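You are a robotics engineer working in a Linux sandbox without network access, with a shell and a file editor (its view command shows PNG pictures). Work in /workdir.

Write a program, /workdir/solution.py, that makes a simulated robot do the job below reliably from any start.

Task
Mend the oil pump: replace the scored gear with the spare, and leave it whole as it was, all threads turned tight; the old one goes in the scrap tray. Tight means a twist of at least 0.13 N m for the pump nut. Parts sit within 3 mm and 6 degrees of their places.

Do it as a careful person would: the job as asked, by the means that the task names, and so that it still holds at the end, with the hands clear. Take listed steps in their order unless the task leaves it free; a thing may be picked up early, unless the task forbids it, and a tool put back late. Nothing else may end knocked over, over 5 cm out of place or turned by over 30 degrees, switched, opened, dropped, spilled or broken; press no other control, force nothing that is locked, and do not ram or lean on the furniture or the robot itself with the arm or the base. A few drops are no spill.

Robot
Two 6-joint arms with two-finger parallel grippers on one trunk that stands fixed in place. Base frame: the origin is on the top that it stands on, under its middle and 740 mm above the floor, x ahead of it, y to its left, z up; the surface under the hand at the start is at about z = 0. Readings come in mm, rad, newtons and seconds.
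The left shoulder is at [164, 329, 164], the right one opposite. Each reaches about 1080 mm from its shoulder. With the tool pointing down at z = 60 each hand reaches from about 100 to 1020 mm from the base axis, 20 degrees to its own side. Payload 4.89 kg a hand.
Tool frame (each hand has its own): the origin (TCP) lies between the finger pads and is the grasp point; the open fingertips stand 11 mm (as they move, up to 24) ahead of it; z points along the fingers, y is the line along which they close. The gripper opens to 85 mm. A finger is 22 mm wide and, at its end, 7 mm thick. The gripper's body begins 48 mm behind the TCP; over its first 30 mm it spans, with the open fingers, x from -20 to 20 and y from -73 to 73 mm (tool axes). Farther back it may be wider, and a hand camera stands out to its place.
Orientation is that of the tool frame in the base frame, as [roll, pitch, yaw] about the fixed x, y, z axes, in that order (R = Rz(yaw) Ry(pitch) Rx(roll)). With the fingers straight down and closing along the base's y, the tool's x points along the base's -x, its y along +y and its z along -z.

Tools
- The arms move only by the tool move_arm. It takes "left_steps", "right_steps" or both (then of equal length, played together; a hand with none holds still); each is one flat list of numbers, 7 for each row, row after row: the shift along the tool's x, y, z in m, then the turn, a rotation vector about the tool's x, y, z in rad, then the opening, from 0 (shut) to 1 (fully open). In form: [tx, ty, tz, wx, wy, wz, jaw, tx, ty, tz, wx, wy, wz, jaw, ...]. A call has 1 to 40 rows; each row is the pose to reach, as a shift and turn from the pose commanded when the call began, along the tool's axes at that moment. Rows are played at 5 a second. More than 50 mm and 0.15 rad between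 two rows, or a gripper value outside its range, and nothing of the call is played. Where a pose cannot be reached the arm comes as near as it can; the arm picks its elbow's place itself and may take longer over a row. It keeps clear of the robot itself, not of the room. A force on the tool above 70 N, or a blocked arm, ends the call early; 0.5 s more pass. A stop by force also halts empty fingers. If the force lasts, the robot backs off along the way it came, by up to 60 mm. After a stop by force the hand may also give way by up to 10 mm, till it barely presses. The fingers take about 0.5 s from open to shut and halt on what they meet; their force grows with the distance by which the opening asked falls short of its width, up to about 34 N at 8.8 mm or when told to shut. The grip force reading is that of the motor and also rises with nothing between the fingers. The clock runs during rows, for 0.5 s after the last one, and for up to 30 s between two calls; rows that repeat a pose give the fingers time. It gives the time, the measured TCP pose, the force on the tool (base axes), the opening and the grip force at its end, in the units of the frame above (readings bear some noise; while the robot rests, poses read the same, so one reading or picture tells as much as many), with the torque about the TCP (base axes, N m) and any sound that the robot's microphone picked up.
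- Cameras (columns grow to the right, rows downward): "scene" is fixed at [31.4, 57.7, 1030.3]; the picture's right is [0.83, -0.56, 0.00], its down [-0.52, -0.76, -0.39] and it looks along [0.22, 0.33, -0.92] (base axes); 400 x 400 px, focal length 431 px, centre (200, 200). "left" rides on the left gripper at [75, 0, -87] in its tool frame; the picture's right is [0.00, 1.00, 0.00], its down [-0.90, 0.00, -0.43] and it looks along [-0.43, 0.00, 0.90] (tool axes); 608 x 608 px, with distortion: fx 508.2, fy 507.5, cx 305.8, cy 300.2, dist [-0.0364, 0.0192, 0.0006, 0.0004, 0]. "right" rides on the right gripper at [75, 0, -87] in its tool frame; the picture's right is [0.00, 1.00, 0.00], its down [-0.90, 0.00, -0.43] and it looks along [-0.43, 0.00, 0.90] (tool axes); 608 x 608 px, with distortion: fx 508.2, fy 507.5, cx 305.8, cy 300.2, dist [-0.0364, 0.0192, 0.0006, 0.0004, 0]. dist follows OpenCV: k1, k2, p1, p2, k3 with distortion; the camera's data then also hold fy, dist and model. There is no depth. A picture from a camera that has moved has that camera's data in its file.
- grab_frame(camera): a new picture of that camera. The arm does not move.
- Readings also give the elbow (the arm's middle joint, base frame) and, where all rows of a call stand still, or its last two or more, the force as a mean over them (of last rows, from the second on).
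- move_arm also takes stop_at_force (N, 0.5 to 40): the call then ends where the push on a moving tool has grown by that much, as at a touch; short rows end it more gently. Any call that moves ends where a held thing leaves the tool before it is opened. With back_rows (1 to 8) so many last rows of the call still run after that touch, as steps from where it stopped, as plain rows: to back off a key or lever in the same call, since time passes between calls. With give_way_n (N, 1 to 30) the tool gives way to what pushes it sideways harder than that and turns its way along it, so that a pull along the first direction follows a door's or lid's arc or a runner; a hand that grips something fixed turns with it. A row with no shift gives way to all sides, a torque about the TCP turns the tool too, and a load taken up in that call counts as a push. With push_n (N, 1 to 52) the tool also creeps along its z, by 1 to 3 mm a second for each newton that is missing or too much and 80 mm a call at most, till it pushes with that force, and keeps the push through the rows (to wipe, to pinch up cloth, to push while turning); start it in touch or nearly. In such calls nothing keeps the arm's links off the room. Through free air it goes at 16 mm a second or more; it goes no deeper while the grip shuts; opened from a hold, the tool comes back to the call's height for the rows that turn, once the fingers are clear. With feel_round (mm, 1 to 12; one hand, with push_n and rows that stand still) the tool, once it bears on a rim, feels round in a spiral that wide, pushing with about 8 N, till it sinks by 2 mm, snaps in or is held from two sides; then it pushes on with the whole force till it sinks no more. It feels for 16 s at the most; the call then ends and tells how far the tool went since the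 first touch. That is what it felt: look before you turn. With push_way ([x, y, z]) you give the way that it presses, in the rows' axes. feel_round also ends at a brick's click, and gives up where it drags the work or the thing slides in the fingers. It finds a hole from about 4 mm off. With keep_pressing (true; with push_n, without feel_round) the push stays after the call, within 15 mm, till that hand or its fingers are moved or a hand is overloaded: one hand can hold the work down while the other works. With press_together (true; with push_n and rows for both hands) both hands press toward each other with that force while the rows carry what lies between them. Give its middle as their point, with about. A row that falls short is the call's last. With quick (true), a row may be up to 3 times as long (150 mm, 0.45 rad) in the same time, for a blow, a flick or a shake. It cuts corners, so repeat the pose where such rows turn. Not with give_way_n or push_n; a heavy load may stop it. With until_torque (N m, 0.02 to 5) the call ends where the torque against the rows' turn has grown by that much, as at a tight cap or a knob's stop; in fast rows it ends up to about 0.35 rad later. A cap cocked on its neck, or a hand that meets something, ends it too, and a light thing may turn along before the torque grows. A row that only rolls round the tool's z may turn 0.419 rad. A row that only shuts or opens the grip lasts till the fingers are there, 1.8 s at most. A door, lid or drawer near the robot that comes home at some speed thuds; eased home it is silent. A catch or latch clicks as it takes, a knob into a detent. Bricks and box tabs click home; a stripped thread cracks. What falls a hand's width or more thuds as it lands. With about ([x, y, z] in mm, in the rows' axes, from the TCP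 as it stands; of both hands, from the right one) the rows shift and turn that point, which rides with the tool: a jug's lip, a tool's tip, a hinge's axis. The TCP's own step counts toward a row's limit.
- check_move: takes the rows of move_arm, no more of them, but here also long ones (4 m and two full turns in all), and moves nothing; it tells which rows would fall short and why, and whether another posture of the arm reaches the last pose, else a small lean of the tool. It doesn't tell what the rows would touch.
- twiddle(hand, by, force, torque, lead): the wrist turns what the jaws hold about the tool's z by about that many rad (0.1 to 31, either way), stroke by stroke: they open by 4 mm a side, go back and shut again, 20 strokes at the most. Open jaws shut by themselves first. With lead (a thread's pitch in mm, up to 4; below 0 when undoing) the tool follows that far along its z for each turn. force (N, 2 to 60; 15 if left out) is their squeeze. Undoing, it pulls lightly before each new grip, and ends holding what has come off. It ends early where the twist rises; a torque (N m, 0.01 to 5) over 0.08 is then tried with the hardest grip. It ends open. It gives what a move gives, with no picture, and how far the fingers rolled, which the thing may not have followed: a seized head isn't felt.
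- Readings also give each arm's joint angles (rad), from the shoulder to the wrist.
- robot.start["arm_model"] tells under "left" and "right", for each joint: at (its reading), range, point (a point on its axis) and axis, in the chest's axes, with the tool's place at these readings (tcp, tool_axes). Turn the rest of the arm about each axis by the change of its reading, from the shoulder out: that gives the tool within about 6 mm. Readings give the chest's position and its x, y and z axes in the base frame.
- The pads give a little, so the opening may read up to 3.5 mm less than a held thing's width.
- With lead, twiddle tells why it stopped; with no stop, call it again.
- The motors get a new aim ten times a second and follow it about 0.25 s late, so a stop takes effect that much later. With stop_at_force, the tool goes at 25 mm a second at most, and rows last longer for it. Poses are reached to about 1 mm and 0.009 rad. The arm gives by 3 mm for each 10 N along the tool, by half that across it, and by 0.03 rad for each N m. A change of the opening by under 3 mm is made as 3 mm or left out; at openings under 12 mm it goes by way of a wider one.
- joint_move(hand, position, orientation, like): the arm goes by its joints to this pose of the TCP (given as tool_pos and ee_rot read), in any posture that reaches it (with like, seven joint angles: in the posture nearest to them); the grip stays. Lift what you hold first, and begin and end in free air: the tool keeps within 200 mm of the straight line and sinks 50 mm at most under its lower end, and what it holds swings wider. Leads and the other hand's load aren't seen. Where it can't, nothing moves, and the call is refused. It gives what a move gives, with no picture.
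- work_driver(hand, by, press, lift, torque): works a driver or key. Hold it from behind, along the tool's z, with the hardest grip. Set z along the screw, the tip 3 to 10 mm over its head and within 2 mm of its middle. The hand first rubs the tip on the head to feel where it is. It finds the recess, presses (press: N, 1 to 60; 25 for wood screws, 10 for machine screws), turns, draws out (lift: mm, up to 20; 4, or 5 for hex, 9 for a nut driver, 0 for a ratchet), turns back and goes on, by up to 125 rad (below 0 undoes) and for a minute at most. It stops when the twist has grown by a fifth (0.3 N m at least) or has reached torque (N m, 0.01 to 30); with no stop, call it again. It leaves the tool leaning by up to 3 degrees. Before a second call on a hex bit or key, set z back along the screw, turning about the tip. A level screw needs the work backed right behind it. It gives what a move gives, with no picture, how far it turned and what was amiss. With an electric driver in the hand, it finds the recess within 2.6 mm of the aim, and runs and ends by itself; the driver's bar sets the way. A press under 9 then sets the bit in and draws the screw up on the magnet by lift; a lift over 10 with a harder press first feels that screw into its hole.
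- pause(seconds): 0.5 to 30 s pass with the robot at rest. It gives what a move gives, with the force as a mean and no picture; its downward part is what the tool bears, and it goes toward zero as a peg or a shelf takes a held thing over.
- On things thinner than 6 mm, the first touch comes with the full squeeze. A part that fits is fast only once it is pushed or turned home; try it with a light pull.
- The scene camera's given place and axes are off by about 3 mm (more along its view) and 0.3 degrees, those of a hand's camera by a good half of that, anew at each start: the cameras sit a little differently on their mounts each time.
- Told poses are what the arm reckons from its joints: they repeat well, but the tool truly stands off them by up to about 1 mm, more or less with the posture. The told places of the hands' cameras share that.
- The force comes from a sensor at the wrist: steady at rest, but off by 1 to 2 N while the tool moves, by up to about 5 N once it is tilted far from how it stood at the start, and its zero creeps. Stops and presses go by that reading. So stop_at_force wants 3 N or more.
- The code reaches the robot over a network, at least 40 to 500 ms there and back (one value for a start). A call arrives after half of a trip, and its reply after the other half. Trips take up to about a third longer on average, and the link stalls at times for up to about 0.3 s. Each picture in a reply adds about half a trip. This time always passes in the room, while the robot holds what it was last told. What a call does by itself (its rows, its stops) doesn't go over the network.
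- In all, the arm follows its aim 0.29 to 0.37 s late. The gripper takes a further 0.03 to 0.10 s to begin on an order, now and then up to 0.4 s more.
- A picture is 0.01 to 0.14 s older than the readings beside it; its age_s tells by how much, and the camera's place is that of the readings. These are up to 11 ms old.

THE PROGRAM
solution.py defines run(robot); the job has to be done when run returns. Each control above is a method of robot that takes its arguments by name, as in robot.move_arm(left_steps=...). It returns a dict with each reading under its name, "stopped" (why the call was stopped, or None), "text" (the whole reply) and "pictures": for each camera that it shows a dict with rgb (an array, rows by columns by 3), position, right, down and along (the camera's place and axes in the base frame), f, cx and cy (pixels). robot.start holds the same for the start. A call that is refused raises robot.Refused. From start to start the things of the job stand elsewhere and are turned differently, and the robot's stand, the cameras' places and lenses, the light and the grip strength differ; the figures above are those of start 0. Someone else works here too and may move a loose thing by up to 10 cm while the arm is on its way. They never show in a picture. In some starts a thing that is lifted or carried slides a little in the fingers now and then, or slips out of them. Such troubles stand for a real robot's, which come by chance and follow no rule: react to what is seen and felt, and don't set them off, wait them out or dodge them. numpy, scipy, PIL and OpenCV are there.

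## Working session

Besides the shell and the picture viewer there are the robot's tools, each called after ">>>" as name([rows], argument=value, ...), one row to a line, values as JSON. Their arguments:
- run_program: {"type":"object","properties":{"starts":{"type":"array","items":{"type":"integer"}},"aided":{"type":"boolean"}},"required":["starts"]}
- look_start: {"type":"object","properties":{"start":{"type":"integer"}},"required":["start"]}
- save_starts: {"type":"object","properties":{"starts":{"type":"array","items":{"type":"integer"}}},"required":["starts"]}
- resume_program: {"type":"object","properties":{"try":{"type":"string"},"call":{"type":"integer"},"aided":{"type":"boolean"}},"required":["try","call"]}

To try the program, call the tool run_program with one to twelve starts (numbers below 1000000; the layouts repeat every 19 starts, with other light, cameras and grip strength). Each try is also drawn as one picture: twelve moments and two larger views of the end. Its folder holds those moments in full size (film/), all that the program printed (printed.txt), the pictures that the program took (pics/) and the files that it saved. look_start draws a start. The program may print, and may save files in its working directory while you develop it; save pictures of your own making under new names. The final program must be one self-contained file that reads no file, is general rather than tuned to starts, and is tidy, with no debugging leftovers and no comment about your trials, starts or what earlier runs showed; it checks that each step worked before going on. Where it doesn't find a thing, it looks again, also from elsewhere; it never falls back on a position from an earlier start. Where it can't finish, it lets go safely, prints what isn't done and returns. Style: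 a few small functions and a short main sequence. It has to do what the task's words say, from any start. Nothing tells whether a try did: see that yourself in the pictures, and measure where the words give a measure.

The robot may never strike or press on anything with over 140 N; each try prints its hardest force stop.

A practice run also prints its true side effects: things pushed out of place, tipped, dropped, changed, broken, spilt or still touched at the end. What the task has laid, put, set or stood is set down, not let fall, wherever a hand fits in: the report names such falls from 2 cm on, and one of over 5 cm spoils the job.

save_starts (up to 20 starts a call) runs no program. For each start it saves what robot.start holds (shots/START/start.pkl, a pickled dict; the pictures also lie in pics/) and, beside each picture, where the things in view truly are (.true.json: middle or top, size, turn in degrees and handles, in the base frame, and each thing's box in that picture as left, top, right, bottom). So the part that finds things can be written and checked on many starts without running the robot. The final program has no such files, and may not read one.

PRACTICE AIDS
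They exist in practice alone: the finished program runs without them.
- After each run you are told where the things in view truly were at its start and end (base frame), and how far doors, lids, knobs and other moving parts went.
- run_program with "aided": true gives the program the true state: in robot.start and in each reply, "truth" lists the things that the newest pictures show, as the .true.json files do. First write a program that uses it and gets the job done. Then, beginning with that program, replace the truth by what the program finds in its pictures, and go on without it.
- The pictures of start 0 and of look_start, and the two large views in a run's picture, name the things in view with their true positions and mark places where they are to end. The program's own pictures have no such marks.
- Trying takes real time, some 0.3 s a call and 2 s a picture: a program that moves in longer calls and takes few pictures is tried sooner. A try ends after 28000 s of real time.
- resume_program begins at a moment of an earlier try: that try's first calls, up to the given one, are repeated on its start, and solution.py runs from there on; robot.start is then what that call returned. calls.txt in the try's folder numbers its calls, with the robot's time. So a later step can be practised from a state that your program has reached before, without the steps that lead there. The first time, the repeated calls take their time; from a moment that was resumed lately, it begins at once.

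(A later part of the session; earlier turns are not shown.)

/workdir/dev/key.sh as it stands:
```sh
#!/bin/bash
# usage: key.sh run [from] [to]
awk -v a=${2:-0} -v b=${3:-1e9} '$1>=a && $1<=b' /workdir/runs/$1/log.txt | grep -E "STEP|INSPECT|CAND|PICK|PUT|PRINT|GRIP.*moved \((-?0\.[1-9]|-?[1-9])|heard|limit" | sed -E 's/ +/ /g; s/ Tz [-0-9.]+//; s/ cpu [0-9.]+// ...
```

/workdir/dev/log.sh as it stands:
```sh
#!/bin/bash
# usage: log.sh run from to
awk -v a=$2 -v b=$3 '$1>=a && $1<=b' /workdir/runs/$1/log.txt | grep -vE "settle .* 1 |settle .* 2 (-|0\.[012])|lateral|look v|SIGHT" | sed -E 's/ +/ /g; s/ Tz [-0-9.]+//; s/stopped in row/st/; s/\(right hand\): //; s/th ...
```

```bash
cd /workdir; echo == 4; dev/key.sh 018_start4 300 600; echo == 5; dev/log.sh 018_start5 520 549 230; echo == 9; dev/key.sh 018_start9 530 740;  grep "check right" runs/018_start9/log.txt | sed 's/.*(row [0-9]*: //' | cut -c1-40 | sort | uniq -c; echo == 10; dev/key.sh 018_start10 370 462;  grep "check right" runs/018_start10/log.txt | sed 's/.*(row [0-9]*: //' | cut -c1-30 | sort | uniq -c
```

```text
== 4
 309.0 #179 move 13 (321.1 235.2 137.1) y2.50 w 0.0 F (-0.1 -0.6 -1.2) st 10 the held thing left the tool heard: thud
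 309.0 #179 PRINT Trouble: the second nut slipped out of the fingers
 323.1 #190 INSPECT second nut False (299.7 165.6 90.6|-115.3 0.4) T pump end plate (300 105 81) yaw -90.0 tilt 0 d=(-0.4 60.5 17.1)
 336.9 #200 CAND second nut (193.5 -169.1 0.0|-30.0 0.0) (271.9 -42.8 -0.0|-30.0 0.0) (312.4 252.3 15.1|168.0 180.0)
 346.6 #206 INSPECT second nut False None
 355.9 #211 INSPECT second nut True (274.5 -42.7 7.4|-34.8 24.3) T pump nut (272 -42 8) yaw -150.0 tilt 0 d=(-0.3 -1.9 6.2)
 355.9 #211 PRINT Trouble: the hand has no room at the second nut
 375.9 #222 INSPECT second nut False (274.5 -42.7 7.4|-34.8 24.3) T pump nut (272 -42 8) yaw -150.0 tilt 0 d=(-0.3 -1.9 6.2)
 387.0 #230 CAND second nut (193.7 -169.0 -0.0|12.0 0.0) (271.2 -41.7 -0.0|-30.0 0.0) (312.1 252.0 15.1|156.0 180.0)
 395.5 #236 INSPECT second nut False None
 404.7 #241 INSPECT second nut False None
 417.1 #246 INSPECT second nut True (313.8 259.4 9.9|93.9 99.8) T pump nut (314 253 9) yaw -2.0 tilt 99 d=(-0.9 -0.9 -0.4)
 429.7 #252 PRINT Trouble: the fingers met something on their way to the second nut
 441.6 #262 INSPECT second nut True (313.8 259.6 10.4|93.4 100.9) T pump nut (314 253 9) yaw -2.0 tilt 99 d=(-0.9 -0.7 0.0)
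 453.3 #268 PRINT Trouble: the fingers met something on their way to the second nut
 465.2 #278 INSPECT second nut True (313.7 259.8 11.0|90.0 104.1) T pump nut (314 253 9) yaw -2.0 tilt 99 d=(-0.8 -0.5 0.1)
 476.6 #284 PRINT Trouble: the fingers met something on their way to the second nut
 488.5 #294 INSPECT second nut True (313.4 260.0 11.0|92.0 104.9) T pump nut (314 253 9) yaw -2.0 tilt 99 d=(-1.1 -0.2 0.1)
 501.5 #301 PICK second nut (313.6 259.8 11.0|89.6 104.9) T pump nut (314 253 9) yaw -2.0 tilt 99 d=(-1.2 -0.4 0.1) w 20.7
 514.0 #306 PUT (193.6 222.2 23.1|-0.5 33.4) short -6.1
 522.1 #313 INSPECT second nut True (187.4 221.2 0.0|0.3 0.0) T pump nut (188 222 8) yaw 59.0 tilt 0 d=(-0.6 -0.8 -0.5)
 531.0 #319 PICK second nut (187.5 221.2 0.0|0.1 0.0) T pump nut (188 222 8) yaw 59.0 tilt 0 d=(-0.5 -0.8 -0.5) w 17.3
 533.5 #321 STEP set_aside end plate
 542.5 #330 INSPECT end plate True (299.8 104.0 70.3|90.4 0.0) T pump end plate (300 105 81) yaw -90.0 tilt 0 d=(-0.2 -1.0 0.1)
 552.6 #336 PICK end plate (299.5 104.3 70.3|90.2 0.0) T pump end plate (300 105 81) yaw -90.0 tilt 0 d=(-0.5 -0.7 0.1) w 56.1
 566.1 #341 PUT (125.7 126.8 -0.0|0.3 0.4) short -0.4
 568.6 #343 STEP tell_gears
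 572.1 #345 STEP scrap
 582.7 #355 CAND scrap tray (338.8 362.7 0.0|0.0 0.0)
 589.1 #360 INSPECT scrap tray True (339.6 364.1 0.0|0.3 0.0) T scrap tray (340 365 13) yaw -90.0 tilt 0 d=(-0.4 -0.9 0.0)
 594.2 #365 INSPECT scored gear True (299.0 87.3 29.6|72.1 0.0) T scored gear (300 89 59) yaw -72.0 tilt 0 d=(-1.0 -1.7 -0.4)
== 5
 538.2 #290 move 9 (400.5 148.3 120.5) y0.51 w 85.3 F (0.4 -0.6 0.9) 
 540.0 #292 move 4 (375.8 192.5 119.7) y0.51 w 85.3 F (0.2 -0.8 1.0) 
 540.0 #293 settle spare gear 2 0.66 (407.1 149.4 18.7|-149.8 87.7)
 540.0 #293 settle spare gear 2 0.66 (407.1 149.5 18.5|-150.7 87.3)
 540.0 #293 INSPECT spare gear True (407.1 149.5 18.5|-150.7 87.3) T spare (391 172 19) yaw -144.0 tilt 90 d=(-1.6 0.5 0.9) cpu 0.8
 540.0 #294 choose 318 (363.36 203.32 30.65 1.86 1.01 -0.41) w 14 cost 1.7 cpu 0.1
 546.7 #295 move 22 (335.3 232.4 65.2) y1.61 w 30.7 F (-0.7 -1.2 1.4) right hand out of reach, approached as far as the arm can: row 20 (row 20: the arm would meet the other arm; short by 6.0 mm and 0.14 rad)
 548.0 #297 move 3 (335.3 232.4 65.2) y1.61 w 30.7 F (-0.7 -1.1 1.7) right hand out of reach, approached as far as the arm can: row 1 (row 1: the arm would meet the other arm; short by 4.0 mm and 0.07 rad)
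 548.0 #297 PRINT Trouble: the arm does not reach there
== 9
 541.7 #307 PUT (300.1 105.7 70.8|90.1 0.0) short -0.2
 548.9 #314 INSPECT end plate True (300.4 105.2 70.5|90.0 0.0) T pump end plate (300 104 81) yaw -90.0 tilt 0 d=(0.4 1.2 0.3)
 548.9 #314 STEP fasten first nut -60.0
 554.2 #319 INSPECT first nut True (270.5 -40.9 0.0|30.1 0.0) T pump nut (270 -42 8) yaw -150.0 tilt 0 d=(0.5 1.1 -0.5)
 563.4 #325 PRINT Trouble: the fingers missed the first nut
 570.7 #332 INSPECT first nut False (270.4 -41.6 0.0|30.1 0.0) T pump nut (184 -13 8) yaw -147.0 tilt 0 d=(86.4 -28.6 -0.5)
 582.0 #342 CAND first nut (307.0 271.8 0.0|-30.0 0.0) (194.7 -165.7 -0.0|-12.0 0.0) (184.5 -10.4 -0.0|-24.0 0.0)
 592.1 #348 INSPECT first nut True (308.4 272.4 1.7|27.9 10.2) T pump nut (306 270 8) yaw -150.0 tilt 0 d=(1.2 1.8 1.1)
 592.1 #348 PRINT Trouble: the hand has no room at the first nut
 606.1 #354 INSPECT first nut True (306.2 271.3 9.2|-33.0 11.1) T pump nut (306 270 8) yaw -150.0 tilt 0 d=(-0.7 0.2 8.5)
 620.6 #358 PRINT Trouble: the first nut is no longer where it was
 629.0 #364 INSPECT first nut True (306.1 268.1 9.4|-20.5 5.8) T pump nut (306 270 8) yaw -150.0 tilt 0 d=(-0.6 -2.0 8.8)
 641.6 #367 PRINT Trouble: the first nut is no longer where it was
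 649.3 #373 INSPECT first nut True (304.5 269.0 27.6|153.0 168.4) T pump nut (306 270 8) yaw -150.0 tilt 0 d=(-0.7 0.3 12.3)
 667.6 #379 PICK first nut (303.8 268.2 27.6|153.7 168.4) T pump nut (306 270 8) yaw -150.0 tilt 0 d=(-1.4 -0.5 12.3) w 16.6
 677.5 #384 PUT (297.5 335.6 17.7|-150.7 100.1) short 3.3
 687.2 #391 INSPECT first nut True (291.8 356.1 9.9|130.6 100.0) T pump nut (295 348 9) yaw -156.0 tilt 99 d=(0.4 1.7 -0.4)
 699.4 #397 PICK first nut (291.3 356.8 9.9|130.1 100.0) T pump nut (295 348 9) yaw -156.0 tilt 99 d=(-0.2 2.3 -0.4) w 20.4
 699.4 #437 PRINT Trouble: the hand has no room at the first nut
 725.2 #485 INSPECT first nut True (292.9 356.5 9.3|125.8 99.0) T pump nut (296 349 9) yaw -158.0 tilt 99 d=(0.3 0.9 -0.8)
 736.5 #491 PICK first nut (292.2 357.5 9.3|125.9 99.0) T pump nut (296 349 9) yaw -158.0 tilt 99 d=(-0.4 1.9 -0.8) w 20.4
 736.5 #531 PRINT Trouble: the hand has no room at the first nut
    196 joint 3 at its end (1 is at the shoulder
      2 the arm is stretched; short by 17.0 mm a
      2 the arm is stretched; short by 20.0 mm a
      2 the arm is stretched; short by 22.0 mm a
      2 the arm is stretched; short by 31.0 mm a
      4 the arm is stretched; short by 4.0 mm an
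     24 the arm would meet the other arm; short 
     88 the arm would meet the robot's body; sho
== 10
 373.5 #225 PUT (209.4 126.1 -0.1|-90.1 0.2) short -0.3
 376.0 #227 STEP tell_gears
 377.9 #229 STEP scrap
 388.4 #239 CAND scrap tray (381.8 413.8 0.0|5.6 0.0) (279.5 413.3 -0.0|0.0 0.0)
 395.0 #255 INSPECT scrap tray False None
 409.2 #265 CAND scrap tray
 419.2 #275 CAND scrap tray
 419.2 #275 PRINT Trouble: the scrap tray is nowhere to be seen
 430.1 #286 CAND scrap tray
 439.4 #296 CAND scrap tray (382.8 414.2 0.0|5.6 0.0) (280.5 413.0 -0.0|0.0 0.0)
 446.2 #312 INSPECT scrap tray False None
 460.8 #322 CAND scrap tray
 460.8 #322 PRINT Trouble: the scrap tray is nowhere to be seen
    111 joint 3 at its end (1 is at th
```

```bash
cd /workdir; dev/log.sh 018_start4 417 430;  dev/log.sh 018_start4 488 515; dev/key.sh 018_start7 500 660; dev/key.sh 018_start1 300 345;  dev/key.sh 018_start1 535 600; cat runs/018*/log.txt | grep -E "GRIP.*moved \((-?0\.[7-9]|-?[1-9])|short (-?[3-9]|[1-9][0-9])" | cut -c1-150
```

```text
 417.1 #245 move 4 (300.0 273.5 120.4) y0.51 w 85.3 F (-0.6 -1.2 -1.8) 
 417.1 #246 settle second nut 2 0.63 (313.9 259.4 9.9|90.0 99.5)
 417.1 #246 settle second nut 2 0.63 (313.8 259.4 9.9|93.9 99.8)
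 417.1 #246 INSPECT second nut True (313.8 259.4 9.9|93.9 99.8) T pump nut (314 253 9) yaw -2.0 tilt 99 d=(-0.9 -0.9 -0.4) cpu 1.7
 417.1 #247 choose 208 (313.09 245.67 27.54 -1.67 0.30 -0.03) w 19 cost 5.4 cpu 0.1
 424.4 #248 move 20 (313.2 229.8 81.8) y-1.68 w 36.0 F (0.6 0.3 -0.5) 
 425.5 #249 move 2 (313.0 229.7 80.3) y-1.68 w 36.0 F (0.1 0.5 -0.2) 
 426.7 #251 move 1 (312.0 231.9 70.2) y-1.70 w 36.0 F (0.5 0.0 -0.3) 
 429.7 #252 move 13 {'stop_at_force': 7} (313.1 242.9 36.1) y-1.70 w 36.0 F (0.2 1.2 -0.2) st 12 touch
 429.7 #252 PRINT Trouble: the fingers met something on their way to the second nut
 488.5 #293 move 4 (301.0 274.8 120.2) y0.51 w 85.3 F (0.0 -0.2 -1.3) 
 488.5 #294 settle second nut 2 0.64 (313.4 260.0 11.0|91.3 104.8)
 488.5 #294 settle second nut 2 0.64 (313.4 260.0 11.0|92.0 104.9)
 488.5 #294 INSPECT second nut True (313.4 260.0 11.0|92.0 104.9) T pump nut (314 253 9) yaw -2.0 tilt 99 d=(-1.1 -0.2 0.1) cpu 0.5
 488.5 #295 choose 208 (313.00 246.42 27.93 -1.64 0.30 -0.03) w 19 cost 9.5 cpu 0.1
 494.5 #296 move 20 (313.8 230.1 88.2) y-1.66 w 36.4 F (0.6 0.2 -1.1) 
 495.6 #297 move 2 (313.7 230.0 80.5) y-1.66 w 36.4 F (0.4 0.5 -0.5) 
 496.8 #299 move 1 (311.9 232.5 71.5) y-1.70 w 36.4 F (0.0 -0.2 -0.5) 
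 500.2 #300 move 13 {'stop_at_force': 7} (312.2 245.6 28.8) y-1.70 w 36.4 F (1.5 1.6 1.6) 
 501.5 #301 move 2 (312.3 246.1 28.6) y-1.70 w 20.7 F (0.0 1.7 2.2) 
 501.5 #301 PICK second nut (313.6 259.8 11.0|89.6 104.9) T pump nut (314 253 9) yaw -2.0 tilt 99 d=(-1.2 -0.4 0.1) w 20.7
 501.5 #302 choose 66 (181.56 221.94 47.85 0.00 -0.95 -0.00) w 20.7 cost 1.2 cpu 0.0
 504.2 #303 move 9 {'stop_at_force': 20} (312.1 245.7 70.9) y-1.70 w 20.7 F (0.4 0.2 -1.9) 
 509.6 #304 move 23 (181.1 222.3 70.6) y0.07 w 20.7 F (0.1 -3.5 0.4) 
 511.1 #305 move 4 {'stop_at_force': 7} (181.3 222.2 52.8) y0.07 w 20.7 F (-0.2 -4.2 0.7) 
 514.0 #306 move 11 {'stop_at_force': 4} (181.3 222.3 41.7) y0.07 w 20.7 F (-0.3 -3.7 0.6) 
 514.0 #306 PUT (193.6 222.2 23.1|-0.5 33.4) short -6.1
 510.0 #272 PICK spare gear (414.4 152.6 -0.0|31.7 0.0) T spare (415 153 29) yaw -76.0 tilt 0 d=(-0.6 -0.4 0.0) w 13.5
 516.9 #275 move 20 {'stop_at_force': 20} (414.7 152.8 165.4) y0.82 w 0.0 F (-1.2 -0.6 1.0) st 20 the held thing left the tool heard: thud
 516.9 #275 PRINT Trouble: the spare gear slipped out of the fingers
 528.6 #284 INSPECT spare gear True (414.7 152.8 0.0|31.3 0.0) T spare (416 153 29) yaw -77.0 tilt 0 d=(-1.3 -0.2 0.0)
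 538.9 #290 PICK spare gear (414.8 152.7 -0.0|31.3 0.0) T spare (416 153 29) yaw -77.0 tilt 0 d=(-1.2 -0.3 0.0) w 13.5
 548.6 #295 GRIP spare gear moved (0.7 0.5 -1.0) (-0.1 0.6 0.1) T spare (350 39 126) yaw -72.0 tilt 0 d=(-1.3 -1.6 0.7)
 556.4 #297 PUT (348.9 38.9 54.3|35.9 0.2) short 24.5
 569.9 #304 PUT (349.6 37.6 30.8|41.1 0.3) short 1.0
 577.6 #311 INSPECT spare gear True (349.2 37.7 29.9|40.4 0.0) T spare (350 38 59) yaw -67.0 tilt 0 d=(-0.8 -0.3 -0.1)
 577.6 #311 STEP fit_plate
 583.2 #316 INSPECT end plate True (197.5 6.5 0.0|-90.0 0.0) T pump end plate (198 7 11) yaw -90.0 tilt 0 d=(-0.5 -0.5 -0.2)
 594.5 #322 PICK end plate (197.3 6.6 0.0|-90.1 0.0) T pump end plate (198 7 11) yaw -90.0 tilt 0 d=(-0.7 -0.4 -0.2) w 56.1
 597.5 #325 PRINT Trouble: the end plate slipped out of the fingers
 605.9 #332 INSPECT end plate True (197.0 6.1 0.0|-87.9 0.0) T pump end plate (197 6 11) yaw -88.0 tilt 0 d=(0.0 0.1 -0.2)
 616.7 #338 PICK end plate (196.8 6.3 0.0|-88.0 0.0) T pump end plate (197 6 11) yaw -88.0 tilt 0 d=(-0.2 0.3 -0.2) w 56.1
 620.2 #341 PRINT Trouble: the end plate slipped out of the fingers
 628.8 #348 INSPECT end plate True (193.7 6.3 0.0|-85.6 0.0) T pump end plate (194 6 11) yaw -86.0 tilt 0 d=(-0.3 0.3 -0.2)
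 639.9 #354 PICK end plate (193.1 6.1 0.0|-85.7 0.0) T pump end plate (194 6 11) yaw -86.0 tilt 0 d=(-0.9 0.1 -0.2) w 56.1
 658.6 #362 PUT (349.4 54.8 70.5|-89.9 0.3) short -0.5
 302.4 #177 move 19 (296.1 -62.5 137.0) y1.80 w 0.0 F (-0.3 0.4 -0.3) st 13 the held thing left the tool heard: thud
 302.4 #177 PRINT Trouble: the second nut slipped out of the fingers
 315.7 #188 INSPECT second nut False (350.2 -4.9 90.2|49.6 0.4) T pump end plate (350 55 81) yaw -90.0 tilt 0 d=(0.2 -59.9 16.7)
 328.1 #198 CAND second nut (248.8 -221.8 15.1|-156.0 180.0) (391.2 83.0 92.9|-0.0 98.5) (239.6 -196.3 10.5|-15.0 98.5)
 335.4 #203 INSPECT second nut True (294.9 -194.5 10.8|-114.1 97.0) T pump nut (299 -187 9) yaw 65.0 tilt 99 d=(-1.1 -0.7 0.9)
 536.7 #338 PICK spare gear (244.5 122.6 0.0|4.5 0.0) T spare (245 124 29) yaw 112.0 tilt 0 d=(-0.5 -1.4 0.0) w 13.7
 538.9 #341 PRINT Trouble: the spare gear slipped out of the fingers
 548.6 #350 INSPECT spare gear True (244.4 122.5 0.0|6.2 0.0) T spare (245 123 29) yaw 114.0 tilt 0 d=(-0.6 -0.5 -0.0)
 556.6 #356 PICK spare gear (244.1 122.5 0.0|6.3 0.0) T spare (245 123 29) yaw 114.0 tilt 0 d=(-0.9 -0.5 -0.0) w 13.9
 564.4 #361 GRIP spare gear moved (-0.2 0.7 0.7) (0.1 -0.3 3.3) T spare (350 38 122) yaw 141.0 tilt 0 d=(-0.5 -0.9 0.9)
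 574.5 #364 PUT (349.3 37.6 30.9|37.0 0.1) short 1.1
 581.1 #371 INSPECT spare gear True (349.0 37.1 30.3|36.6 0.0) T spare (350 39 59) yaw 145.0 tilt 0 d=(-1.0 -1.9 0.3)
 581.1 #371 STEP fit_plate
 585.4 #376 INSPECT end plate True (173.0 19.4 0.0|-89.9 0.0) T pump end plate (173 20 11) yaw -90.0 tilt 0 d=(-0.0 -0.6 -0.2)
 594.9 #382 PICK end plate (173.0 19.2 0.0|-89.9 0.0) T pump end plate (173 20 11) yaw -90.0 tilt 0 d=(-0.0 -0.8 -0.2) w 55.9
 393.5 #233   PUT (237.0 -100.3 9.0|-152.0 20.3) short 3.6
 514.0 #306   PUT (193.6 222.2 23.1|-0.5 33.4) short -6.1
 704.3 #442   GRIP end plate moved (1.0 1.0 -0.0) (0.1 -0.1 0.1) T pump end plate (300 103 120) yaw -90.0 tilt 0 d=(-1.7 -0.2 -0.1)
 548.6 #295   GRIP spare gear moved (0.7 0.5 -1.0) (-0.1 0.6 0.1) T spare (350 39 126) yaw -72.0 tilt 0 d=(-1.3 -1.6 0.7)
 556.4 #297   PUT (348.9 38.9 54.3|35.9 0.2) short 24.5
 489.6 #278   GRIP spare gear moved (0.7 -0.7 -1.5) (-0.0 0.3 -0.0) T spare (300 89 122) yaw -108.0 tilt 0 d=(0.5 0.5 0.7)
 677.5 #384   PUT (297.5 335.6 17.7|-150.7 100.1) short 3.3
```

```bash
cd /workdir && ls && wc -l src/*.py dev/* && cat src/a_head.py src/b_parts.py src/c_vision.py
```

```text
dev
pics
runs
shots
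solution.py
src
start0
   76 src/a_head.py
  143 src/b_parts.py
  194 src/c_vision.py
  139 src/d_hand.py
  129 src/e_bench.py
  274 src/f_work.py
  273 src/g_steps.py
   64 dev/base.py
    4 dev/build.sh
   20 dev/e1.py
   10 dev/e10.py
   23 dev/e2.py
   12 dev/e3.py
   26 dev/e4.py
   26 dev/e5.py
   27 dev/e6.py
   30 dev/e7.py
   25 dev/e8.py
   25 dev/e9.py
   70 dev/hook.py
    3 dev/key.sh
    3 dev/log.sh
   17 dev/mont.py
    5 dev/mounts.pkl
    7 dev/t1.py
   53 dev/t2.py
   16 dev/t3.py
   16 dev/t4.py
   10 dev/t5.py
    8 dev/t6.py
   48 dev/t7.py
   15 dev/t8.py
   22 dev/vis.py
   70 dev/vis0.py
 1883 total
"""Mend the gear oil pump: swap the scored gear for the spare and close the pump again.

Lengths are in mm and poses are 4 x 4 matrices in the base frame. The right hand does the work.
Parts are found by laying their edge models over the pictures of that hand's camera.
"""
from contextlib import suppress
from dataclasses import dataclass
from itertools import product

import cv2
import numpy as np
from numpy.lib.stride_tricks import sliding_window_view
from scipy import ndimage
from scipy.optimize import least_squares
from scipy.spatial.transform import Rotation

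PI = np.pi
inv, norm = np.linalg.inv, np.linalg.norm


class Failed(Exception):
    """A step did not work."""


class OutOfReach(Failed):
    """The arm fell short of a pose."""


# ---------------------------------------------------------------- poses

def shift(x=0.0, y=0.0, z=0.0):
    pose = np.eye(4)
    pose[:3, 3] = x, y, z
    return pose


def turn(x=0.0, y=0.0, z=0.0):
    return turned(Rotation.from_rotvec([x, y, z]))


def turned(rotation):
    pose = np.eye(4)
    pose[:3, :3] = rotation.as_matrix()
    return pose


def nudge(six):
    return shift(*six[:3]) @ turn(*six[3:])


def apply(pose, points):
    return np.asarray(points) @ pose[:3, :3].T + pose[:3, 3]


def place_of(pose):
    return pose[:3, 3].copy()


def heading(pose):
    return np.arctan2(pose[1, 0], pose[0, 0])


def tilt(pose):
    return np.arccos(np.clip(pose[2, 2], -1, 1))


def wrap(angle, period=2 * PI):
    return (angle + period / 2) % period - period / 2


def score_of(hit):
    return hit[0]


def upright(pose):
    return shift(*place_of(pose)) @ turn(z=heading(pose))


# ---------------------------------------------------------------- the parts' shapes

def polygon(radius, corners, x, y, phase):
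    angles = (np.arange(corners) + phase) * 2 * PI / corners
    return np.c_[x + radius * np.cos(angles), y + radius * np.sin(angles)]


def rounded(length, width, radius):
    """A rectangle with round corners."""
    outline = []
    for k, (sx, sy) in enumerate([(1, 1), (-1, 1), (-1, -1), (1, -1)]):
        for angle in (k + np.linspace(0, 1, 7 if radius else 1)) * PI / 2:
            outline.append((sx * (length / 2 - radius) + radius * np.cos(angle),
                            sy * (width / 2 - radius) + radius * np.sin(angle)))
    return np.array(outline)


def toothed(slim=0.0):
    """The outline of a gear, with a tooth along x."""
    flank = np.array([(12.1, 1.8), (14.8, 2.3), (17.2, 1.7), (19.5, 0.5)]) * (1, 1 - slim)
    tooth = np.vstack([flank * (1, -1), flank[::-1]])
    return np.vstack([tooth @ turn(z=k * TOOTH)[:2, :2].T for k in range(10)])


def lathe(profile, corners=32, x=0.0, y=0.0, phase=0.0):
    return [(polygon(radius, corners, x, y, phase), z) for radius, z in profile]


def prism(outline, low, high):
    return [(outline, low), (outline, high)]


def outward(outline):
    sides = np.roll(outline, -1, 0) - outline
    return sides[:, ::-1] * (1, -1) / norm(sides, axis=1)[:, None]


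def rim_edges(piece, spacing):
    """Rows of point, tangent and twice the outward direction, round each outline of a piece."""
    for outline, z in piece:
        lengths = norm(np.roll(outline, -1, 0) - outline, axis=1)
        ends, normals = np.cumsum(lengths), outward(outline)
        for s in np.arange(spacing / 2, ends[-1], spacing):
            k = np.searchsorted(ends, s)
            along = normals[k, ::-1] * (-1, 1)
            yield [*(outline[k] + along * (s - ends[k] + lengths[k])), z, *along, 0, *normals[k], *normals[k]]


def side_edges(piece, spacing):
    """Rows of point, tangent and both faces' outward directions, up each corner of a piece."""
    for (below, z0), (above, z1) in zip(piece, piece[1:]):
        normals = outward(below)
        for k in range(len(below)):
            line = np.r_[above[k] - below[k], z1 - z0]
            for s in np.arange(spacing / 2, z1 - z0 - 0.5, spacing) / (z1 - z0):
                yield [*(np.r_[below[k], z0] + s * line), *line / norm(line),
                       *normals[k - 1], *normals[k]]


class Shape:
    """Edges and solid of a thing made of pieces and holes, each a stack of (outline, height)."""
    GRAIN = 0.8

    def __init__(self, pieces, holes=(), spacing=2.0):
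        corners = np.vstack([np.c_[o, np.full(len(o), z)] for piece in pieces for o, z in piece])
        self.height, self.radius = corners[:, 2].max(), np.hypot(*corners[:, :2].T).max()
        self.low = corners.min(0) - 3
        self.size = np.ceil((corners.max(0) + 3 - self.low) / self.GRAIN).astype(int)
        self.solid = np.zeros(self.size[::-1], np.uint8)
        edges = []
        for piece, filled in [(piece, 1) for piece in pieces] + [(hole, 0) for hole in holes]:
            self.fill(piece, filled)
            rows = np.array([*rim_edges(piece, spacing), *side_edges(piece, spacing)])
            edges.append(np.c_[rows[:, :6], rows[:, 6:] * (2 * filled - 1)])
        self.points, self.tangents, self.left, self.right = np.split(np.vstack(edges), [3, 6, 8], axis=1)
        bend = (self.left * self.right).sum(1)
        self.smooth = (bend > 0.6) & (np.abs(self.tangents[:, 2]) > 0.1)
        self.clear = self.points + np.c_[0.45 * (self.left + self.right), np.zeros(len(bend))]
        self.cloud = np.vstack([np.argwhere(self.solid[::3, ::3, ::3])[:, ::-1] * 3 * self.GRAIN + self.low,
                                self.points])
        self.core = ndimage.binary_erosion(self.solid, iterations=3)

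    def fill(self, piece, filled):
        heights = self.low[2] + np.arange(self.size[2]) * self.GRAIN
        for (below, z0), (above, z1) in zip(piece, piece[1:]):
            for k in np.flatnonzero((heights >= z0) & (heights < z1)):
                outline = below + (above - below) * (heights[k] - z0) / (z1 - z0)
                cells = np.round((outline - self.low[:2]) / self.GRAIN * 16).astype(np.int32)
                cv2.fillPoly(self.solid[k], [cells], filled, shift=4)

    def cells(self, points):
        cells = ((points - self.low) / self.GRAIN + 0.5).astype(int).clip(0, self.size - 1)
        return cells[..., 2], cells[..., 1], cells[..., 0]

    def hides(self, points, eye):
        """Whether the solid stands between these points and the eye, all in its own frame."""
        rays = eye - points
        rays /= norm(rays, axis=1)[:, None]
        steps = np.r_[np.arange(1.5, 24, 1.0), np.arange(24, 2 * self.radius + self.height, 2.5)]
        return self.solid[self.cells(points[:, None] + rays[:, None] * steps[:, None])].any(1)

    def shown_from(self, eye, every=1):
        """The numbers of the edge points that show from the eye; smooth corners show only in profile."""
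        rays = (eye - self.points)[:, :2]
        profile = (rays * self.left).sum(1) * (rays * self.right).sum(1) <= 0
        shown = np.flatnonzero(profile | ~self.smooth)[::every]
        return shown[~self.hides(self.clear[shown], eye)]


TOOTH, FLAT, PITCH = 2 * PI / 10, 2 * PI / 6, 1.5
STUD_X, SHAFT_X = 60.0, 16.0
GEAR_Z, PLATE_Z, NUT_Z, THREAD_Z, STUD_Z = 29.8, 71.0, 82.7, 91.8, 100.5

GEAR_PIECES = [lathe([(5.8, 0), (6.9, 1.1), (6.9, 56.9), (5.8, 58)]),
               [(toothed(0.7), 15.8), (toothed(), 16.7), (toothed(), 40.3)]]
GEAR = Shape(GEAR_PIECES, spacing=1.5)
SHAFT, TEETH = (Shape([piece], spacing=1.0) for piece in GEAR_PIECES)
NUT = Shape([lathe([(10.4, 0), (10.4, 1.9)]), lathe([(9.8, 1.9), (9.8, 14.2), (8.9, 15)], 6, phase=0.5)],
            [lathe([(5.7, 0), (5.7, 15.1)])], spacing=1.2)
PLATE = Shape([[(rounded(150, 56, 24), 0), (rounded(150, 56, 24), 10.7), (rounded(148, 54, 23), 12)]]
              + [lathe([(12, 12), (12, 20.1), (10.5, 21.7)], x=x) for x in (-SHAFT_X, SHAFT_X)],
              [lathe([(5.6, 0), (5.6, 12)], x=x) for x in (-STUD_X, STUD_X)])
BODY = Shape([prism(rounded(200.4, 100.4, 0), 0, 5.8), prism(rounded(150, 56, 24), 5.8, PLATE_Z)]
             + [lathe([(6.2, 5.8), (6.2, 11.5)], 6, x, y) for x in (-90, 90) for y in (-40, 40)]
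             + [lathe([(5, PLATE_Z), (5, STUD_Z - 1.3), (3.8, STUD_Z)], x=x) for x in (-STUD_X, STUD_X)],
             [lathe([(radius, low), (radius, high)], x=x) for x in (-SHAFT_X, SHAFT_X)
              for radius, low, high in ((20.5, 45, PLATE_Z), (7.2, 28, 45))], spacing=3.0)
TRAY = Shape([prism(rounded(109, 109, 0), 0, 26)], [prism(rounded(103, 103, 0), 3.6, 26)], spacing=4.0)
PORTS = Shape([lathe([(11, 0), (11, 96)], 12)])

# Where fingers can pinch a part however it lies: the middle of the pinch, its line and its width.
PINCHES = {
    GEAR: [((0, 0, 28), (*line, 0), 39) for line in polygon(1, 20, 0, 0, 0)[:10]] + [((0, 0, 29), (0, 0, 1), 58)]
          + [((0, 0, 52), (*line, 0), 14) for line in polygon(1, 12, 0, 0, 0)[:6]],
    NUT: [((0, 0, 8), (*line, 0), 19) for line in polygon(1, 12, 0, 0, 0)[:6]] + [((0, 0, 7.5), (0, 0, 1), 15)],
    PLATE: [((x, 0, 6), (0, 1, 0), 56) for x in (-45, -25, 0, 25, 45)] + [((0, 0, 17), (1, 0, 0), 56)]
           + [((x, y, 6), (0, 0, 1), 12) for x in (-42, 42) for y in (-16, 16)]}
# The tilt from which a part comes to stand when it is let go.
RIGHTS_ITSELF = {GEAR: 0.1, NUT: 0.6, PLATE: 1.1}
# The tilts at which a fallen part comes to rest.
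FALLEN = {GEAR: (0.9, PI / 2, 2.16), NUT: (1.72, PI), PLATE: (PI,), TRAY: ()}


# ---------------------------------------------------------------- pictures

BRASS, RUST, RED, GREY = (46, 12, 0.35, 1), (20, 12, 0.4, 1), (2, 12, 0.4, 1), (0, 180, 0, 0.3)
SIGHT = (-0.54, 0, 0.84)  # from the hand's camera to a thing in the fingers, in the tool frame


def fingertip(width):
    """How far the fingers stand ahead of the TCP at this opening."""
    return np.interp(width, [17, 25, 40, 60, 85], [24, 23.6, 22.4, 18.5, 10.7])


def finger_blocks(width):
    """Corners of convex blocks, in the tool frame, that enclose the fingers and their links."""
    half, tip = width / 2, fingertip(width)
    pad = [(11.5, y, z) for y in (half - 0.8, half + 8) for z in (tip + 0.7, tip - 40)]
    link = [(9, half + 15, tip - 13), (9, half, tip - 13), (14, half, tip - 40), (14, half + 20, tip - 36),
            (15, half + 45, -48), (20, max(half - 30, 0), -62), (20, 75, -62)]
    return [np.vstack([np.multiply(block, (x, y, 1)) for x in (-1, 1)]) for block in (pad, link) for y in (-1, 1)]


class View:
    """A picture of the hand's camera, freed of distortion and colour cast, with its place."""

    def __init__(self, picture, tool, width, mount, white=None):
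        self.lens = np.array([[picture["f"], 0, picture["cx"]], [0, picture["fy"], picture["cy"]], [0, 0, 1]])
        axes = np.c_[picture["right"], picture["down"], picture["along"]]
        self.pose = shift(*picture["position"]) @ turn(*Rotation.from_matrix(axes).as_rotvec()) @ mount
        rgb = cv2.undistort(picture["rgb"], self.lens, np.array(picture["dist"]))
        self.tool, self.size = tool, np.array(rgb.shape[1::-1])
        self.open = np.pad(np.ones(self.size[::-1] - 10, np.uint8), 5)
        for block in finger_blocks(width):
            outline = cv2.convexHull(self.project(apply(tool, block)).round().astype(np.int32))
            cv2.fillConvexPoly(self.open, outline, 0)
        self.white = np.median(rgb[self.open > 0], axis=0) if white is None else white
        self.image = cv2.GaussianBlur((rgb * (100 / self.white)).astype(np.float32), (0, 0), 0.7)
        self.grains = {}

    def project(self, points, pose=None):
        rays = apply(inv(self.pose if pose is None else pose), points) @ self.lens.T
        return rays[..., :2] / np.maximum(rays[..., 2:], 1)

    def ground(self, pixel, z):
        """The point at this height that a pixel shows."""
        ray = self.pose[:3, :3] @ inv(self.lens) @ np.r_[pixel, 1]
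        return place_of(self.pose) + ray * (z - self.pose[2, 3]) / ray[2]

    def sees(self, pixels):
        cells = pixels.round().astype(int).clip(0, self.size - 1)
        return self.open[cells[..., 1], cells[..., 0]] > 0

    def tinted(self, tint):
        """Where the picture has a tint: hue, its tolerance, least and greatest saturation."""
        hue, saturation, _ = cv2.split(cv2.cvtColor(cv2.blur(self.image, (3, 3)), cv2.COLOR_RGB2HSV))
        return (np.abs(wrap(hue - tint[0], 360)) <= tint[1]) & (saturation >= tint[2]) & (saturation <= tint[3])

    def bare(self):
        """Where the picture shows the bare bench: wide stretches of smooth grey."""
        smooth = cv2.GaussianBlur(self.image, (0, 0), 1.2)
        mean = smooth.mean(2)
        plain = (np.hypot(*np.gradient(mean)) < 0.018 * mean + 0.4) & (np.ptp(smooth, axis=2) < 0.13 * mean)
        plain = ndimage.binary_opening(plain & (mean > 40) & (self.open > 0), iterations=2)
        labels = ndimage.label(plain)[0]
        return plain & (np.bincount(labels.ravel())[labels] > 0.025 * plain.size)

    def grain(self, scale, tint):
        """Edges near a tint as complex numbers of twice their normal's angle, near 1 in size where clear."""
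        if (scale, tint) not in self.grains:
            image, near = (cv2.resize(layer.astype(np.float32), None, fx=scale, fy=scale,
                                      interpolation=cv2.INTER_AREA) for layer in (self.image, self.tinted(tint)))
            slope = cv2.Sobel(image, -1, 1, 0) + 1j * cv2.Sobel(image, -1, 0, 1)
            square = ndimage.gaussian_filter((slope ** 2).sum(2), 0.8)
            power = ndimage.gaussian_filter((np.abs(slope) ** 2).sum(2), 0.8)
            gate = cv2.dilate(near, np.ones((7, 7))) * cv2.resize(self.open, near.shape[::-1])
            self.grains[scale, tint] = (square * gate / (power + 4 * np.median(power) + 60)).astype(np.complex64)
        return self.grains[scale, tint]

    def edges(self, shape, pose, others=(), every=1):
        """A shape's edge points that face the camera: their places, pixels, normals and lengths there."""
        eye = place_of(self.pose)
        shown = shape.shown_from(apply(inv(pose), eye), every)
        for other, place in others:
            if place is not pose and norm((place - pose)[:2, 3]) < shape.radius + other.radius + 60:
                shown = shown[~other.hides(apply(inv(place) @ pose, shape.clear[shown]), apply(inv(place), eye))]
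        points = apply(pose, shape.points[shown])
        pixels = self.project(points)
        along = self.project(apply(pose, shape.points[shown] + 0.1 * shape.tangents[shown])) - pixels
        lengths = norm(along, axis=1) + 1e-9
        return points, pixels, along[:, ::-1] * (1, -1) / lengths[:, None], lengths

    def match(self, shape, pose, others, reach):
        """For each edge point that shows, the picture's edge nearby: points, pixels, normals, weights."""
        points, pixels, normals, _ = self.edges(shape, pose, others)
        seen = self.sees(pixels)
        points, pixels, normals = points[seen], pixels[seen], normals[seen]
        if not seen.any():
            return points, pixels, normals, np.zeros(0)
        steps, profile = np.arange(-reach - 1, reach + 1.01, 0.5), 0
        for aside in (-1, 0, 1):
            line = (pixels + aside * normals[:, ::-1] * (1, -1))[:, None] + steps[:, None] * normals[:, None]
            profile = profile + cv2.remap(self.image, line.astype(np.float32), None, cv2.INTER_CUBIC) / 3
        slope = norm(profile[:, 2:] - profile[:, :-2], axis=2)
        peak = (slope[:, 1:-1] >= slope[:, :-2]) & (slope[:, 1:-1] > slope[:, 2:])
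        best = (peak * np.sqrt(slope[:, 1:-1]) * np.exp(-(steps[2:-2] / reach) ** 2)).argmax(1)
        before, top, after = (slope[np.arange(len(points)), best + k] for k in range(3))
        offset = steps[best + 2] + 0.25 * (before - after) / np.minimum(before - 2 * top + after, -1e-6)
        weights = (top >= np.maximum(before, after)) * (top > 3) * top / (top + 8)
        return points, pixels + offset.clip(-reach, reach)[:, None] * normals, normals, weights

    def agreement(self, shape, pose, tint, others=()):
        """How well a shape's edges follow those of the picture: 0 by chance, 1 at best."""
        _, pixels, normals, lengths = self.edges(shape, pose, others)
        seen = self.sees(pixels)
        cells = pixels[seen].round().astype(int)
        accord = (self.grain(1, tint)[cells[:, 1], cells[:, 0]] * (normals[seen] @ (1, -1j)) ** 2).real
        return accord @ lengths[seen] / max(lengths[seen].sum(), 0.4 * lengths.sum(), 1e-6)


def fit(views, things, give, others=(), axes=np.eye(4), loose_mount=False, reaches=(6, 4, 2.5, 2)):
    """The motion that lays things, as (shape, pose), on the pictures, and that of the camera on its mount.

    give tells how far they may be off along and about the axes, in mm and rad.
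    """
    frame = axes.copy()
    frame[:3, 3] = middle_of(*things[0])
    give = np.r_[give, [2, 2, 2, 0.004, 0.004, 0.004] if loose_mount else np.zeros(6)]
    free, told = np.eye(12)[give > 0] * give, [view.pose for view in views]

    def motions(x):
        return frame @ nudge((x @ free)[:6]) @ inv(frame), nudge((x @ free)[6:])

    def misses(x, found, soft):
        motion, mount = motions(x)
        gaps = np.concatenate([((view.project(apply(motion, points), pose @ mount) - pixels) * normals).sum(1) * weights
                               for view, pose, points, pixels, normals, weights in found])
        return np.r_[np.sign(gaps) * soft * np.sqrt(np.log1p((gaps / soft) ** 2)), x]

    x = np.zeros(len(free))
    for reach in reaches:
        motion, found = motions(x)[0], []
        moved = [(shape, motion @ pose) for shape, pose in things]
        for view, pose in zip(views, told):
            for thing in moved:
                points, *rest = view.match(*thing, [*moved, *others], reach)
                found.append((view, pose, apply(inv(motion), points), *rest))
        x = least_squares(misses, x, args=(found, reach / 4), max_nfev=20).x
        for view, pose in zip(views, told):
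            view.pose = pose @ motions(x)[1]
    return motions(x)


def middle_of(shape, pose):
    return apply(pose, (0, 0, shape.height / 2))


def probe(view, shape, pose, windows, scale):
    """Slide a shape across a window of the picture; gives the best score and the pose there."""
    points, pixels, normals, lengths = view.edges(shape, pose, every=1 + len(shape.points) // 700)
    reach = windows.shape[-1] // 2
    cells = ((pixels + 0.5) * scale - 0.5).round().astype(int) + reach + 1
    cells = cells.clip(0, np.array(windows.shape[1::-1]) - 1)
    weights = (lengths * (normals @ (1, -1j)) ** 2 / lengths.sum()).astype(np.complex64)
    scores = np.tensordot(weights, windows[cells[:, 1], cells[:, 0]], 1).real
    step = (np.array(np.unravel_index(scores.argmax(), scores.shape))[::-1] - reach) / scale
    centre = lengths @ points / lengths.sum()
    return scores.max(), shift(*(view.ground(view.project(centre) + step, centre[2]) - centre)) @ pose


def search(view, shape, tint, rests, allowed, count=4):
    """The likeliest poses of a shape in a picture, among rests shifted to where allowed(pose) holds."""
    if not rests:
        return []
    z = middle_of(shape, rests[0])[2]
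    distance = norm(view.ground(view.size / 2, z) - place_of(view.pose))
    scale = min(1, round(24 * distance / view.lens[0, 0] / shape.radius, 2))
    grain = view.grain(scale, tint)
    wide, narrow = (sliding_window_view(np.pad(grain, 2 * reach + 1), (2 * reach + 1,) * 2) for reach in (18, 5))
    busy = cv2.dilate(cv2.blur(np.abs(grain), (30, 30)), np.ones((36, 36))) > 0.12
    found = []
    for row in range(14, grain.shape[0], 32):
        for column in range(14, grain.shape[1], 32):
            tile = shift(*view.ground(np.array([column, row]) / scale, z)[:2])
            if busy[row, column] and allowed(tile @ rests[0], 24 * distance / view.lens[0, 0] / scale):
                found += [probe(view, shape, tile @ rest, wide, scale) for rest in rests]
    distinct = []
    for _, pose in sorted(found, key=score_of, reverse=True):
        middle = middle_of(shape, pose)
        if len(distinct) < 2 * count and allowed(pose, 0) and all(
                norm(middle - other) > 0.6 * shape.radius for other in distinct):
            distinct.append(middle)
    found = [max((probe(view, shape, shift(*middle[:2]) @ rest, narrow, scale) for rest in rests),
                 key=score_of) for middle in distinct]
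    return sorted(found, key=score_of, reverse=True)[:count]
```

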